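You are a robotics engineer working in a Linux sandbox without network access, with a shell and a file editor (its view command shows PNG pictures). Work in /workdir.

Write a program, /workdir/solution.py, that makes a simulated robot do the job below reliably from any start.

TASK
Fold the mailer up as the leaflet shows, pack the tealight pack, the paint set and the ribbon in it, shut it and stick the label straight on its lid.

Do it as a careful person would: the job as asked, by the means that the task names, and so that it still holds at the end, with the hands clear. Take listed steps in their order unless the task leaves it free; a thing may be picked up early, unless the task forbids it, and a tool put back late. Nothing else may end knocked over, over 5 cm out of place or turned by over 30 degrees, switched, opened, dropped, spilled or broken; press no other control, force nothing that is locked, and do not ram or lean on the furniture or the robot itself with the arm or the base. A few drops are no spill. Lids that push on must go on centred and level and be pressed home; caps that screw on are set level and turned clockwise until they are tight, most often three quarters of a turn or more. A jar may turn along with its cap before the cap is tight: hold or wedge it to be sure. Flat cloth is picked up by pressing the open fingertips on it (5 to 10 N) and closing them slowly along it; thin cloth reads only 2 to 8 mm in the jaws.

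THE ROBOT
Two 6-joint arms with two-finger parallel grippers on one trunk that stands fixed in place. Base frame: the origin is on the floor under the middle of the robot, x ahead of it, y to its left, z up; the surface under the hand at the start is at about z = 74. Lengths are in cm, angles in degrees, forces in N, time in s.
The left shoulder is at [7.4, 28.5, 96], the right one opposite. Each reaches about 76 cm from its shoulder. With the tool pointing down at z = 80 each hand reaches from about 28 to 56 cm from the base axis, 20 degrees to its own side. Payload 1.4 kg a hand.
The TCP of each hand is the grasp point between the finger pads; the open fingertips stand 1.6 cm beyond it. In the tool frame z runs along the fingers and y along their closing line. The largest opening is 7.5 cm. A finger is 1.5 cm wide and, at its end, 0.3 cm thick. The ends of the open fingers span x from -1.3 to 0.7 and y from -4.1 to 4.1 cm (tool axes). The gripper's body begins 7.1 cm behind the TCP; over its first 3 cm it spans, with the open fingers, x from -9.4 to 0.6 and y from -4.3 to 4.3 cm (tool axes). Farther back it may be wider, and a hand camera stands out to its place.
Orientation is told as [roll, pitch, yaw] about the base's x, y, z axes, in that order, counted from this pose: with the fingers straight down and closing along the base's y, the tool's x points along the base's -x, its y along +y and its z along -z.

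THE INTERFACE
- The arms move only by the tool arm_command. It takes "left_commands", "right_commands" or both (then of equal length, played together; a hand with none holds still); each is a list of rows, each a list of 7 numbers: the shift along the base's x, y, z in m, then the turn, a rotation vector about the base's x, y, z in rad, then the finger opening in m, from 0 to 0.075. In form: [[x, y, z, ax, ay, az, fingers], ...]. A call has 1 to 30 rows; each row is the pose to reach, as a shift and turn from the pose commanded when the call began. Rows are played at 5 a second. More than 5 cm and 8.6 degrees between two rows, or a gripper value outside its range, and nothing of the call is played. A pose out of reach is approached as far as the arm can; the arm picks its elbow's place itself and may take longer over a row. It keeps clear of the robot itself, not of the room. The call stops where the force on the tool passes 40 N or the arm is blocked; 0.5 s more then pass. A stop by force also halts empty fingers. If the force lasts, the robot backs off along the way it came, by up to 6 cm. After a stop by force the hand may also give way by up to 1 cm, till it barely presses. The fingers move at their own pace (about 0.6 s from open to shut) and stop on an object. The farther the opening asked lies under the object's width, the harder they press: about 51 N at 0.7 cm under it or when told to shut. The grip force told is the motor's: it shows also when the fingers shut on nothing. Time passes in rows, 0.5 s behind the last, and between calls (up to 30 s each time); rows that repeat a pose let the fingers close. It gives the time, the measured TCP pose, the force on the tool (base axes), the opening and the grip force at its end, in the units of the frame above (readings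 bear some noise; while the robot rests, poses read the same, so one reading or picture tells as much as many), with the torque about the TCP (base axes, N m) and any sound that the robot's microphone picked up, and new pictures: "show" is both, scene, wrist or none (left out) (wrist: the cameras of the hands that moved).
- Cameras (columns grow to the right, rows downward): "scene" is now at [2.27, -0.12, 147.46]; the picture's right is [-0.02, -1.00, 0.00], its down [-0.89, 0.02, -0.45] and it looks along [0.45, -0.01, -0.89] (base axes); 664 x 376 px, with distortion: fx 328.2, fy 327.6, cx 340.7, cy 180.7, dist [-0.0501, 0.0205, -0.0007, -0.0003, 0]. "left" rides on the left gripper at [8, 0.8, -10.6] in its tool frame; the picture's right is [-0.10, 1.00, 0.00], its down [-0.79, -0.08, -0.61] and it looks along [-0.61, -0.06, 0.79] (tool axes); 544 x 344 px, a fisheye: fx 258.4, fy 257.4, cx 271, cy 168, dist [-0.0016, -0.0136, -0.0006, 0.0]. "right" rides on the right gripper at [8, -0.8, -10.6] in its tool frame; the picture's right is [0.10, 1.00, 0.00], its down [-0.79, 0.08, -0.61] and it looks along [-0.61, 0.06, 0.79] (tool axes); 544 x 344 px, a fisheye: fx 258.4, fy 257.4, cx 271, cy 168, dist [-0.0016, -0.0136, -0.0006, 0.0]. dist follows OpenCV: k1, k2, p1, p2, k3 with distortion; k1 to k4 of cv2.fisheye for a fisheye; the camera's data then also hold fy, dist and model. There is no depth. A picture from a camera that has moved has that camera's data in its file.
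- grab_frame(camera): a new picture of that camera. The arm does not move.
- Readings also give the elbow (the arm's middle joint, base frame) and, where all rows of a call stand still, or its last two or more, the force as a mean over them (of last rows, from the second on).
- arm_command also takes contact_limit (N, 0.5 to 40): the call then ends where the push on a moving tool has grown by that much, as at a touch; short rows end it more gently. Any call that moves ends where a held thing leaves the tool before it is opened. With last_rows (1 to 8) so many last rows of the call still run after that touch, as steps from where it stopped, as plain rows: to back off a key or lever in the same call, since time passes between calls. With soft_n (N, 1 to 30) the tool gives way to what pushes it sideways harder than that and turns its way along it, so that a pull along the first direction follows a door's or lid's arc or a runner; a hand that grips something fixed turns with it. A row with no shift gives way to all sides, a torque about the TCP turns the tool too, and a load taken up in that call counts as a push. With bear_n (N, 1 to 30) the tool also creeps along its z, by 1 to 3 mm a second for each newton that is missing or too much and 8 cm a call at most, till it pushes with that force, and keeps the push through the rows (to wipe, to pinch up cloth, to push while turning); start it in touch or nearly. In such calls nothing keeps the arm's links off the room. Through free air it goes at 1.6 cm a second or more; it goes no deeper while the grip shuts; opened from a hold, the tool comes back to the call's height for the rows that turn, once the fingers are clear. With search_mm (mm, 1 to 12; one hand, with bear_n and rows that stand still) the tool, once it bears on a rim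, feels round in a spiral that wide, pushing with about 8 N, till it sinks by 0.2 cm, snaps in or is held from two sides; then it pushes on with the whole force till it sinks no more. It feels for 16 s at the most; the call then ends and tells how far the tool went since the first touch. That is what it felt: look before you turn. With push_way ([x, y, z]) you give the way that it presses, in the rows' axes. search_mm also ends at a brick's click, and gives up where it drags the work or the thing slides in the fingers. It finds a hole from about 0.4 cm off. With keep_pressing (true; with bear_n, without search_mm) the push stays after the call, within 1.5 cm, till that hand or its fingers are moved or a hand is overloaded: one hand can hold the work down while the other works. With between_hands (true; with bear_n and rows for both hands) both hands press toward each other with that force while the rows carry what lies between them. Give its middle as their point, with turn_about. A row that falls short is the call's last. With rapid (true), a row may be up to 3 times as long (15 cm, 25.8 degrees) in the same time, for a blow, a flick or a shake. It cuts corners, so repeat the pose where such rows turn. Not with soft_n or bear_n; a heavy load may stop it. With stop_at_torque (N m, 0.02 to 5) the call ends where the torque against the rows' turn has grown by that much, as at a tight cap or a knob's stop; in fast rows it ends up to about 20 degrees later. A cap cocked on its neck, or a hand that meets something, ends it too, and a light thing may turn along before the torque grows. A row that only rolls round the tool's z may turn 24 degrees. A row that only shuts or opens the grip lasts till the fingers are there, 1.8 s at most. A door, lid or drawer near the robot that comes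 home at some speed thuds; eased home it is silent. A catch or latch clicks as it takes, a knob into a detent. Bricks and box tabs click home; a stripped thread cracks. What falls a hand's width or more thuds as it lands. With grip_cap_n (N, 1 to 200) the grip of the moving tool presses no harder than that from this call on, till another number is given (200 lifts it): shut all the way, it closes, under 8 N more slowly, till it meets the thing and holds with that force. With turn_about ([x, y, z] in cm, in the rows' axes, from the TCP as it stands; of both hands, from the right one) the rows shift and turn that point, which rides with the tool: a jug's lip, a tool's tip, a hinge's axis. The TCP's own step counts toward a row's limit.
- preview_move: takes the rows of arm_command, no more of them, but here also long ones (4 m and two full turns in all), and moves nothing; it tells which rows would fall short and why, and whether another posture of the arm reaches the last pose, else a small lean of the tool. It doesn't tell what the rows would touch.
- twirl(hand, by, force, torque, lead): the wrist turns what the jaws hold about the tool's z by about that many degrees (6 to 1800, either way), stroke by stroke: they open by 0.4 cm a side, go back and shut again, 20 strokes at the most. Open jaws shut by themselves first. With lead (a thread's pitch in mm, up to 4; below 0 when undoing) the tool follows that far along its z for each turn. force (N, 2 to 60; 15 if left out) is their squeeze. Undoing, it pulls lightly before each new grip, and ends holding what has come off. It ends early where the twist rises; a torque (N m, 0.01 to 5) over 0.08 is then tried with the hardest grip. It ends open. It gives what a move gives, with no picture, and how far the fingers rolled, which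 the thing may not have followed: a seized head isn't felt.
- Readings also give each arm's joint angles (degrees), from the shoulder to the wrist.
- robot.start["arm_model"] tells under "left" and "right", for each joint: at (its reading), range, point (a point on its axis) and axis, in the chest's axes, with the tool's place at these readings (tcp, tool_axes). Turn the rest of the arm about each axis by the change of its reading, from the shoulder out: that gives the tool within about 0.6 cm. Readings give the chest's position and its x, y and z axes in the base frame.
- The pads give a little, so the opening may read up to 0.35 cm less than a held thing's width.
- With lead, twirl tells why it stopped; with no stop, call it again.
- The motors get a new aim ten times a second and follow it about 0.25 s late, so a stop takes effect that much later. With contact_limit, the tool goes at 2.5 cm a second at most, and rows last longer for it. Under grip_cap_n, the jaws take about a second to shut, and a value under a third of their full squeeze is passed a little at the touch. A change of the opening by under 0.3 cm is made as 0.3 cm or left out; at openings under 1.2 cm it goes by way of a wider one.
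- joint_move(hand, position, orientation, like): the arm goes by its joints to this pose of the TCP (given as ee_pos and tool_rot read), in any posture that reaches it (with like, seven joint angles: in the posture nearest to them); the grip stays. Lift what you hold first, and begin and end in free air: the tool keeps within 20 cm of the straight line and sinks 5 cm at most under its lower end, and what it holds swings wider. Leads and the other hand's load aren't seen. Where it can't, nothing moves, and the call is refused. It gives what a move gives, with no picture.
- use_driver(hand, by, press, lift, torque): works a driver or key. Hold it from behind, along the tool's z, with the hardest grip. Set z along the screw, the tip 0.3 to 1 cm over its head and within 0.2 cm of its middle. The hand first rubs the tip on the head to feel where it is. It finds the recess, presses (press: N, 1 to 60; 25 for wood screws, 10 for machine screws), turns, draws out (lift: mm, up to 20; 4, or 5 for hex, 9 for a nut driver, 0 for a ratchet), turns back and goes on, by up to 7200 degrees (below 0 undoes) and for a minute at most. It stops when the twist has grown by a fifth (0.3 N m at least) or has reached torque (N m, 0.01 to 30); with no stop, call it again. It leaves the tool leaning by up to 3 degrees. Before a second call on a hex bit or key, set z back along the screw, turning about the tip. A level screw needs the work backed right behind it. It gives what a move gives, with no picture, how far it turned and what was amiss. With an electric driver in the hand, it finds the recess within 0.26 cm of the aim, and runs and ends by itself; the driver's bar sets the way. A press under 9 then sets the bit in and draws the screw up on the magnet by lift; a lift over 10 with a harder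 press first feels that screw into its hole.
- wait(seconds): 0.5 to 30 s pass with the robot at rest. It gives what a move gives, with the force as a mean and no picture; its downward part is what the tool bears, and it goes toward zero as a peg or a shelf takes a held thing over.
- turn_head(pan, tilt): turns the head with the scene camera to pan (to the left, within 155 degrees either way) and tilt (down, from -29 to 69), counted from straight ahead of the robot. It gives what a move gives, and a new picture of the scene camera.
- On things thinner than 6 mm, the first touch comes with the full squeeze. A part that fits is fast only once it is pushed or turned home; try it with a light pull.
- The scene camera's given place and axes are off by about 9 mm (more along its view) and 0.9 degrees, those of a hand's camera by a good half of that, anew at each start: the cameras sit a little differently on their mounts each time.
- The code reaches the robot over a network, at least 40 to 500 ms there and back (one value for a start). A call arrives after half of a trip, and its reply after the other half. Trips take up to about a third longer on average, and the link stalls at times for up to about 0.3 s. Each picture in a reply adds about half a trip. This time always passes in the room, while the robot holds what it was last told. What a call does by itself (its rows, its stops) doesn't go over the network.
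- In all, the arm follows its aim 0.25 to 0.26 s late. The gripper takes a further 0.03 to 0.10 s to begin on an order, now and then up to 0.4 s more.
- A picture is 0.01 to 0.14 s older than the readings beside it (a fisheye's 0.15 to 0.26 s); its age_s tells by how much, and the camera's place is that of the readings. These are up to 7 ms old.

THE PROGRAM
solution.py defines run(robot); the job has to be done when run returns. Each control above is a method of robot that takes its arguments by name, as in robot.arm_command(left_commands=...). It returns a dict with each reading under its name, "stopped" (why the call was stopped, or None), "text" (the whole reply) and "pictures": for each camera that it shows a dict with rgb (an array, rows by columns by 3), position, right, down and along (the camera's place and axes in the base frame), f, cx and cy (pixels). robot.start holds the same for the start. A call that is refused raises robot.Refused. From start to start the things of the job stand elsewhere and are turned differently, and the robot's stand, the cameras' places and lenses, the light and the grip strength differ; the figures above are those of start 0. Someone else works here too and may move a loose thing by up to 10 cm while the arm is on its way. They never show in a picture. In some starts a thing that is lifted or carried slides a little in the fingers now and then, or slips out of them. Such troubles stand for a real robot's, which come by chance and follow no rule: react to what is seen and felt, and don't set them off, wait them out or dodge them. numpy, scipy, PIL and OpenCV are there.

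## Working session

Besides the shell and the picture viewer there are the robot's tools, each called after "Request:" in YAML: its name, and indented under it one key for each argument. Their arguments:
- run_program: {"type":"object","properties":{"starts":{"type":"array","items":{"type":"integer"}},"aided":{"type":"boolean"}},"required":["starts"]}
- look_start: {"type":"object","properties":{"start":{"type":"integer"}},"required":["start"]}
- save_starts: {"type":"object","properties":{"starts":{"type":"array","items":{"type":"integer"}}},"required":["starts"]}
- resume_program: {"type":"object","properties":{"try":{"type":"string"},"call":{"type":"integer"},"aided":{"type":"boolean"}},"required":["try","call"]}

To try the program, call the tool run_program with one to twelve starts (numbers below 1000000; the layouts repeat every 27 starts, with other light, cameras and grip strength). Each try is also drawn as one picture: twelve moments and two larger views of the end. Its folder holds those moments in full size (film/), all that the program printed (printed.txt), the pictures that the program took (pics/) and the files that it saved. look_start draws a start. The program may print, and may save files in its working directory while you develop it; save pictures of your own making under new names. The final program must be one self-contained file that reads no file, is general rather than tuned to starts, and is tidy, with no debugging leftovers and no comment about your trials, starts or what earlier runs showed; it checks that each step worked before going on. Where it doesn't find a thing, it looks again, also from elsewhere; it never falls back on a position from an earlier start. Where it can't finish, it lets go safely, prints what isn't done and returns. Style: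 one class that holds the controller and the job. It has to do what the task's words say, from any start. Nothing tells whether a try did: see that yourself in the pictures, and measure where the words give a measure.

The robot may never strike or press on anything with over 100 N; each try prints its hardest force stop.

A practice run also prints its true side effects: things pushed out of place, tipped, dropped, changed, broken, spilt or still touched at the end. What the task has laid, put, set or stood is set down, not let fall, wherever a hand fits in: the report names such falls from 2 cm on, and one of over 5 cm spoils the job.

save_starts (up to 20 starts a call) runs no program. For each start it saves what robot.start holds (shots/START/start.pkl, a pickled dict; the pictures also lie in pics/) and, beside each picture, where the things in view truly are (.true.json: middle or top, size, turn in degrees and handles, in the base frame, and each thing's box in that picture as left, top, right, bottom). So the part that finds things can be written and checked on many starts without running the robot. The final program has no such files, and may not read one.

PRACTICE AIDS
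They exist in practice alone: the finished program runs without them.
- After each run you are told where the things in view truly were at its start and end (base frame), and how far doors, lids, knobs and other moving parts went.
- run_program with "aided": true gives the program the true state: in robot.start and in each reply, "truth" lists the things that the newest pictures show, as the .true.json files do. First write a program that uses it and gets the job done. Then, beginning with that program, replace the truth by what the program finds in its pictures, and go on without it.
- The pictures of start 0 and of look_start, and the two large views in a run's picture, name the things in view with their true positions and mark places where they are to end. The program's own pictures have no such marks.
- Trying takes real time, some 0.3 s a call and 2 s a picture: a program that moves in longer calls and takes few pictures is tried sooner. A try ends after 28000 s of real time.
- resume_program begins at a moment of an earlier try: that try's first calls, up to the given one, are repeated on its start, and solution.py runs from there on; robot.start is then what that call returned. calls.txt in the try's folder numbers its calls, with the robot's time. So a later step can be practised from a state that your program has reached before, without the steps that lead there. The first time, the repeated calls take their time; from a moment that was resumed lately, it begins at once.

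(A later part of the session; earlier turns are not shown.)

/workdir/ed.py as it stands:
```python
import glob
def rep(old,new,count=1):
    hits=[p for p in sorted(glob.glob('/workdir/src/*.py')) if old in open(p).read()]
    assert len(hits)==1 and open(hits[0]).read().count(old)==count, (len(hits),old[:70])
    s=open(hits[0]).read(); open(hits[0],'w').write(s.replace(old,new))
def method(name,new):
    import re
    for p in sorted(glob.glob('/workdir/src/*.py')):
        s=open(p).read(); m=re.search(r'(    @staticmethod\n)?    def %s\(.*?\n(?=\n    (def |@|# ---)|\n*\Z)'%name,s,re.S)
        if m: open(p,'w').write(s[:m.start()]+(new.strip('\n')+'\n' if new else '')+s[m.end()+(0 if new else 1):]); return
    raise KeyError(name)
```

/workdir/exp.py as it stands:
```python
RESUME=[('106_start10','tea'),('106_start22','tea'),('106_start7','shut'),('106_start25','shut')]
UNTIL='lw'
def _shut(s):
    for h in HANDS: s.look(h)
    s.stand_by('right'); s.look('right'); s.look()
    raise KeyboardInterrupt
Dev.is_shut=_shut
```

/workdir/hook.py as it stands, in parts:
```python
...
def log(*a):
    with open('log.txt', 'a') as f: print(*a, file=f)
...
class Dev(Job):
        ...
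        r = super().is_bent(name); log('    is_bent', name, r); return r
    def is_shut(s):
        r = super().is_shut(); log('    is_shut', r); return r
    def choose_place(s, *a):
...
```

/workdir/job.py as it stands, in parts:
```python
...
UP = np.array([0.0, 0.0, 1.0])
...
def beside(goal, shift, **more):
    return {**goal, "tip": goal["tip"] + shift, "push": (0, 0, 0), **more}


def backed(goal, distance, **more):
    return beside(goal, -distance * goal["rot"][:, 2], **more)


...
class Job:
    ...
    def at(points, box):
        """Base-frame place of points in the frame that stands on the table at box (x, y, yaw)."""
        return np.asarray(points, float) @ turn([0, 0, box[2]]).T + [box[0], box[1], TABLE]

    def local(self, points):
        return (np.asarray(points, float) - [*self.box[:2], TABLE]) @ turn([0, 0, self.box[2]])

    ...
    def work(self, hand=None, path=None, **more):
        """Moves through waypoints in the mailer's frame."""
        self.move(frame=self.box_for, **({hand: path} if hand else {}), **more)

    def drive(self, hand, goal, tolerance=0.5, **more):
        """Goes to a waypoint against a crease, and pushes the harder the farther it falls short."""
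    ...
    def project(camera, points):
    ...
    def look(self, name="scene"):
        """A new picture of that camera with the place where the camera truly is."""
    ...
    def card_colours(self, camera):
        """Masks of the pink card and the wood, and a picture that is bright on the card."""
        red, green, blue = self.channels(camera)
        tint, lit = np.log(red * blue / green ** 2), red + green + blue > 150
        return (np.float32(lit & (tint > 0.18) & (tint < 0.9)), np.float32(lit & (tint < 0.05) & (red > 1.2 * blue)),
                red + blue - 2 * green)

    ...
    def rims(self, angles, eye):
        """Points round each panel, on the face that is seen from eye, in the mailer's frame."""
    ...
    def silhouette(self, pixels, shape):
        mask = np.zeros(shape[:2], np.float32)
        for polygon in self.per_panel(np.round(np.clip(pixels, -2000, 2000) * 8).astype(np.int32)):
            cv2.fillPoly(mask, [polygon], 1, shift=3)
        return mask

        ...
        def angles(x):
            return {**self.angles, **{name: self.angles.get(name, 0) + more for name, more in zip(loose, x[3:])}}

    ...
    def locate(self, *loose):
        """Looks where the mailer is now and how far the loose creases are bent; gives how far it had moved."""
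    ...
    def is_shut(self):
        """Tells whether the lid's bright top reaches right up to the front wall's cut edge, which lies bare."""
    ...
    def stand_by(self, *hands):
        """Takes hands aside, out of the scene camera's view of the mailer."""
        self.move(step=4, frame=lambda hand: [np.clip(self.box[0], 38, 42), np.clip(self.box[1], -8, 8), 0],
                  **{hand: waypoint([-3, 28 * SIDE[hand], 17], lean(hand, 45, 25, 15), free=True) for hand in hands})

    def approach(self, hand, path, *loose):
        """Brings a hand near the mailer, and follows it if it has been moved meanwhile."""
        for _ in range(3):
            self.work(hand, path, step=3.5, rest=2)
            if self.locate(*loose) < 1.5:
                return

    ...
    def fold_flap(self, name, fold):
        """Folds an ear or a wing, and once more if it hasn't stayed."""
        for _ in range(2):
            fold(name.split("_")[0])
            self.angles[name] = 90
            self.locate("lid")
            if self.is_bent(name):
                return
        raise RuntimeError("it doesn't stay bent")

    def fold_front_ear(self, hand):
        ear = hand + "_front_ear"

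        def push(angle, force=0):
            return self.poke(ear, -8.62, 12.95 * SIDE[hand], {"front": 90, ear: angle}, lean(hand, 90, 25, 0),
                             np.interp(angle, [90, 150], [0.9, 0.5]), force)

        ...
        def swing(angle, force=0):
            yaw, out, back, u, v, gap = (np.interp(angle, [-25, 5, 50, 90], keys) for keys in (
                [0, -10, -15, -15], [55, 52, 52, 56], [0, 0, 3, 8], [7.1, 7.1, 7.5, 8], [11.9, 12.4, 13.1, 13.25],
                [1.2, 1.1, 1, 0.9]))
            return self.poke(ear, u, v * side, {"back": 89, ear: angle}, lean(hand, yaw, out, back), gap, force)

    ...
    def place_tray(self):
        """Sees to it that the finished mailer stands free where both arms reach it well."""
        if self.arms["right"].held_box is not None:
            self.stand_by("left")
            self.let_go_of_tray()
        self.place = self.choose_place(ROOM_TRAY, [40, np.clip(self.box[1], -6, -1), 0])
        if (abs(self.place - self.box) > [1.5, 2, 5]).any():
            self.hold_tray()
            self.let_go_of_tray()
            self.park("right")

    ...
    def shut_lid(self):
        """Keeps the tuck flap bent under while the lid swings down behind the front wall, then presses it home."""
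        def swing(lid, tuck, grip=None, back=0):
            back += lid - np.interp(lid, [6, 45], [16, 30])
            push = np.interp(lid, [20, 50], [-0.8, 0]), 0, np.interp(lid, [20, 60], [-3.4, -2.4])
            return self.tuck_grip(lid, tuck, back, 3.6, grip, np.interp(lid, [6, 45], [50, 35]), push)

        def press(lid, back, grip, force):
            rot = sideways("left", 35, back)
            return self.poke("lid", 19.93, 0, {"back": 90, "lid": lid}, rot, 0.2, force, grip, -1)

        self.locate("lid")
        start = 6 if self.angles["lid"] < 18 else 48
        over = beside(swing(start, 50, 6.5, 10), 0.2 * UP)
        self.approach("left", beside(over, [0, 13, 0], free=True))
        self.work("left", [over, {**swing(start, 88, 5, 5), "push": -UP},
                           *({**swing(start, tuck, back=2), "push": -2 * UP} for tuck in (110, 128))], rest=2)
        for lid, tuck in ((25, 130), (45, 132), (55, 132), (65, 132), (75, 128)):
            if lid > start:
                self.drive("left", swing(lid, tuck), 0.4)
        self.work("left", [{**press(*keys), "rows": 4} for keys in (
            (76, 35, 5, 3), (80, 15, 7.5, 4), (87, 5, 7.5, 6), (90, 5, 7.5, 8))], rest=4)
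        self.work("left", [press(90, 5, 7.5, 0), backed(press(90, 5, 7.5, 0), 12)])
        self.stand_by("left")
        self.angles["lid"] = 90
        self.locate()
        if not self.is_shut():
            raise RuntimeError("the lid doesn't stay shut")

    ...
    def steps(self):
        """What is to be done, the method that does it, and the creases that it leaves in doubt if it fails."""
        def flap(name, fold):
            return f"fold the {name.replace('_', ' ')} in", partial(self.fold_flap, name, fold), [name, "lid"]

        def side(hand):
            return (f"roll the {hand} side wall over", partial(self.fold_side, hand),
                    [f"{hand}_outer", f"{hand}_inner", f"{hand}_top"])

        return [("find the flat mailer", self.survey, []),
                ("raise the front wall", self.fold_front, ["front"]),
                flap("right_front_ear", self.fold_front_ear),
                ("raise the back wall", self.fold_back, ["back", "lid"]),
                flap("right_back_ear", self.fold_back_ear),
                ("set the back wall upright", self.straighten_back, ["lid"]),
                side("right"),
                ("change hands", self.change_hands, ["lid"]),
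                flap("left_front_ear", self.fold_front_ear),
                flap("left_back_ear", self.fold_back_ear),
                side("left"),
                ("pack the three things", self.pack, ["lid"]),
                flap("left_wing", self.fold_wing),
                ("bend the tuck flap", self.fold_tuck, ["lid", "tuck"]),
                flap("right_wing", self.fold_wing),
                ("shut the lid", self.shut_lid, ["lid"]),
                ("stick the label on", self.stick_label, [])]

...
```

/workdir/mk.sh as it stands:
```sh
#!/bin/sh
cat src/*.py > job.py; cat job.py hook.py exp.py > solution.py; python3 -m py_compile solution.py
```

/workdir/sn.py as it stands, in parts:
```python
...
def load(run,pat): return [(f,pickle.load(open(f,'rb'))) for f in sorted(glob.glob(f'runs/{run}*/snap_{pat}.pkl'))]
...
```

Request:
resume_program:
  try: "106_start7"
  call: 747
  aided: true

```text
start 7: the program ran to its end; ended at 908 s after 45 calls; force stops 0; side effects: none; picture: runs/109_start7/film.png
truly, at the start (base frame, cm): mailer middle [33.3, -5.3, 74.1], turned -104.0 degrees; tealight pack middle [56.0, -35.9, 75.9], turned 107.0 degrees; mailer inside top [33.7, -5.4, 74.3], turned -104.0 degrees; paint set middle [47.3, -38.0, 75.9], turned 100.0 degrees; ribbon middle [38.6, -40.1, 75.8], turned 104.0 degrees; label middle [39.5, 31.0, 81.5], turned -90.0 degrees; mailer front wall middle [24.8, -3.3, 74.1], turned to 0.0 degrees (shut 90.0, open 0.0); mailer left front ear middle [27.7, 8.4, 74.1], turned to -0.0 degrees (shut 90.0, open 0.0); mailer left outer wall middle [36.4, 7.3, 74.1], turned to -0.0 degrees (shut 90.0, open 0.0); mailer left wall top middle [37.2, 10.7, 74.1], turned to 0.0 degrees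 (shut 90.0, open 0.0); mailer left inner wall middle [38.0, 14.0, 74.1], turned to 0.0 degrees (shut 90.0, open 0.0); mailer back wall middle [41.9, -7.4, 74.1], turned to -0.0 degrees (shut 90.0, open 0.0); mailer left back ear middle [44.6, 4.3, 74.1], turned to 0.0 degrees (shut 90.0, open 0.0); mailer right front ear middle [22.1, -15.0, 74.1], turned to -0.0 degrees (shut 90.0, open 0.0); mailer right outer wall middle [30.3, -18.0, 74.1], turned to -0.0 degrees (shut 90.0, open 0.0); mailer right wall top middle [29.4, -21.4, 74.1], turned to 0.0 degrees (shut 90.0, open 0.0)
truly, at the end (base frame, cm): mailer middle [38.6, -6.2, 74.1], turned -88.0 degrees; tealight pack middle [39.0, -0.1, 75.3], turned -174.0 degrees; paint set middle [38.8, -11.6, 75.3], turned 180.0 degrees; ribbon middle [38.6, -6.2, 75.2], turned 124.0 degrees; label middle [39.5, 31.0, 81.5], turned -90.0 degrees; label feeder middle [44.5, 31.0, 77.7], turned -90.0 degrees; project board middle [47.3, -38.0, 74.4], turned 104.0 degrees; mailer left lid wing middle [38.2, 2.3, 82.6], turned to 94.7 degrees (shut 90.0, open 0.0); mailer left wall top middle [38.2, 3.3, 80.4], turned to 91.4 degrees (shut 90.0, open 0.0); mailer right lid wing middle [38.8, -14.9, 82.6], turned to 91.3 degrees (shut 90.0, open 0.0); mailer right wall top middle [38.9, -15.7, 80.5], turned to 88.0 degrees (shut 90.0, open 0.0); mailer left outer wall middle [38.2, 3.6, 77.3], turned to 89.6 degrees (shut 90.0, open 0.0); mailer left inner wall middle [38.2, 2.9, 77.3], turned to 87.9 degrees (shut 90.0, open 0.0); mailer right outer wall middle [38.9, -16.1, 77.3], turned to 89.6 degrees (shut 90.0, open 0.0); mailer right inner wall middle [38.9, -15.3, 77.4], turned to 91.3 degrees (shut 90.0, open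 0.0); mailer tuck flap middle [34.0, -6.4, 86.4], turned to 80.3 degrees (shut 90.0, open 0.0)
truly, parts that move: mailer front wall turns from 90 (shut) to 0 (open) degrees: 0 at the start, 0 to 90.2 on the way, 89.3 at the end; mailer left front ear turns from 90 (shut) to 0 (open) degrees: -0 at the start, -0 to -0 on the way, -0 at the end; mailer left outer wall turns from 90 (shut) to 0 (open) degrees: -0 at the start, -0 to 89.6 on the way, 89.6 at the end; mailer left wall top turns from 90 (shut) to 0 (open) degrees: 0 at the start, 0 to 91.4 on the way, 91.4 at the end; mailer left inner wall turns from 90 (shut) to 0 (open) degrees: 0 at the start, 0 to 87.9 on the way, 87.9 at the end; mailer back wall turns from 90 (shut) to 0 (open) degrees: -0 at the start, -0 to 91.2 on the way, 90.9 at the end; mailer left back ear turns from 90 (shut) to 0 (open) degrees: 0 at the start, 0 to 0 on the way, 0 at the end; mailer right front ear turns from 90 (shut) to 0 (open) degrees: -0 at the start, -0 to -0 on the way, -0 at the end
```

```bash
cd /workdir; cat > t18.py <<'E'
import pickle,numpy as np,job,glob,sys
from job import *
class R: pass
r=R(); r.start=pickle.load(open('shots/0/start.pkl','rb')); j=Job(r)
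ims=[]
for f in sum([sorted(glob.glob(g)) for g in sys.argv[1:]],[]):
    s=pickle.load(open(f,'rb')); j.box=s['box']; j.angles=s['angles']; c=s['camera']; im=c.rgb[...,::-1].copy()
    pink,wood,_=j.card_colours(c); ev=[]
    for L in range(0,91,10):
        px=j.project(c,j.at(j.rims({**j.angles,'lid':L},j.local(c.position)),j.box)); sil=j.silhouette(px,pink.shape); ev.append(int((sil*(2*pink-1)).sum()))
    cv2.drawContours(im,cv2.findContours(np.uint8(sil),cv2.RETR_LIST,1)[0],-1,(0,255,0),1)
    print(f,s['known'].get('L'),np.array(ev)-ev[-1]); ims.append(cv2.resize(im,(544,344)))
cv2.imwrite('view/a.png',np.hstack(ims[:4]))
E
python3 t18.py 'runs/109_start7/snap_*_shut_left*' 'runs/109_start7/snap_*_shut_right*'
```

```text
runs/109_start7/snap_787__shut_left.pkl 45 [-3177 -2368 -1267   102  1139  1229   663   211   -51     0]
runs/109_start7/snap_788__shut_right.pkl 45 [-3110 -2328 -1316   -13  1256  1093   585   168   -36     0]
runs/109_start7/snap_791__shut_right.pkl 45 [-3435 -2668 -1657  -341  1139  1134   636   215   -26     0]
```

View /workdir/view/a.png

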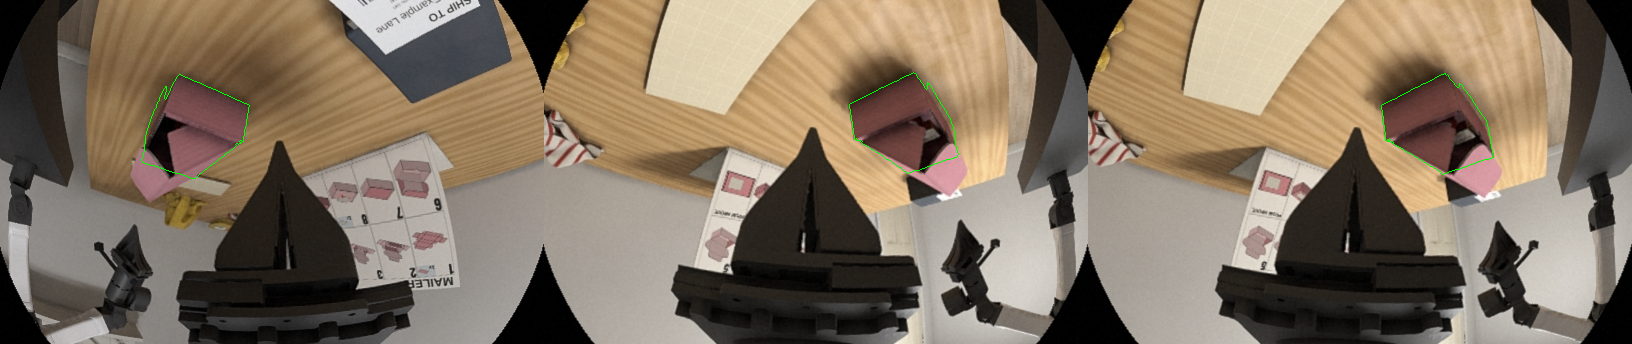

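```bash
cd /workdir; cat > /tmp/e4.py <<'E'
from ed import *
method('is_shut','''
    def lid_angle(self):
        """How far the lid is down, as the left hand's camera sees it from the side; 90 when it is shut."""
        self.stand_by("left")
        self.locate()
        camera = self.look("left")
        card = 2 * self.card_colours(camera)[0] - 1

        def evidence(lid):
            rims = self.rims({**self.angles, "lid": lid, "tuck": 79 if lid < 65 else 105}, self.local(camera.position))
            return (self.silhouette(self.project(camera, self.at(rims, self.box)), card.shape) * card).sum()

        self.angles["lid"] = max(range(-15, 91, 5), key=lambda lid: evidence(lid) + 120 * (lid == 90))
        return self.angles["lid"]
''')
rep('''        self.locate("lid")
        start = 6 if self.angles["lid"] < 18 else 48
        over = beside(swing(start, 50, 6.5, 10), 0.2 * UP)
        self.approach("left", beside(over, [0, 13, 0], free=True))
        self.work("left", [over, {**swing(start, 88, 5, 5), "push": -UP},
                           *({**swing(start, tuck, back=2), "push": -2 * UP} for tuck in (110, 128))], rest=2)
        for lid, tuck in ((25, 130), (45, 132), (55, 132), (65, 132), (75, 128)):
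            if lid > start:
                self.drive("left", swing(lid, tuck), 0.4)
        self.work("left", [{**press(*keys), "rows": 4} for keys in (
''','''        start = max(self.lid_angle() + 3, 6)
        if start < 65:
            over = beside(swing(start, 50, 6.5, 10), 0.2 * UP)
            self.approach("left", beside(over, [0, 13, 0], free=True))
            self.work("left", [over, {**swing(start, 88, 5, 5), "push": -UP},
                               *({**swing(start, tuck, back=2), "push": -2 * UP} for tuck in (110, 128))], rest=2)
            for lid, tuck in ((25, 130), (45, 132), (55, 132), (65, 132), (75, 128)):
                if lid > start:
                    self.drive("left", swing(lid, tuck), 0.4)
        else:
            self.approach("left", backed(press(76, 35, 5, 0), 8, free=True))
        self.work("left", [{**press(*keys), "rows": 4} for keys in (
''')
rep('''        self.stand_by("left")
        self.angles["lid"] = 90
        self.locate()
        if not self.is_shut():
''','''        self.angles["lid"] = 90
        if self.lid_angle() < 90:
''')
rep('''self.shut_lid, ["lid"])''','''self.shut_lid, [])''')
s=open('hook.py').read()
s=s.replace('''    def is_shut(s):
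        r = super().is_shut(); log('    is_shut', r); return r''','''    def lid_angle(s):
        r = super().lid_angle(); log('    lid_angle', r); return r''')
open('hook.py','w').write(s)
E
python3 /tmp/e4.py; : > exp.py; ./mk.sh; awk 'length>120' job.py
```

```text
(no output)
```

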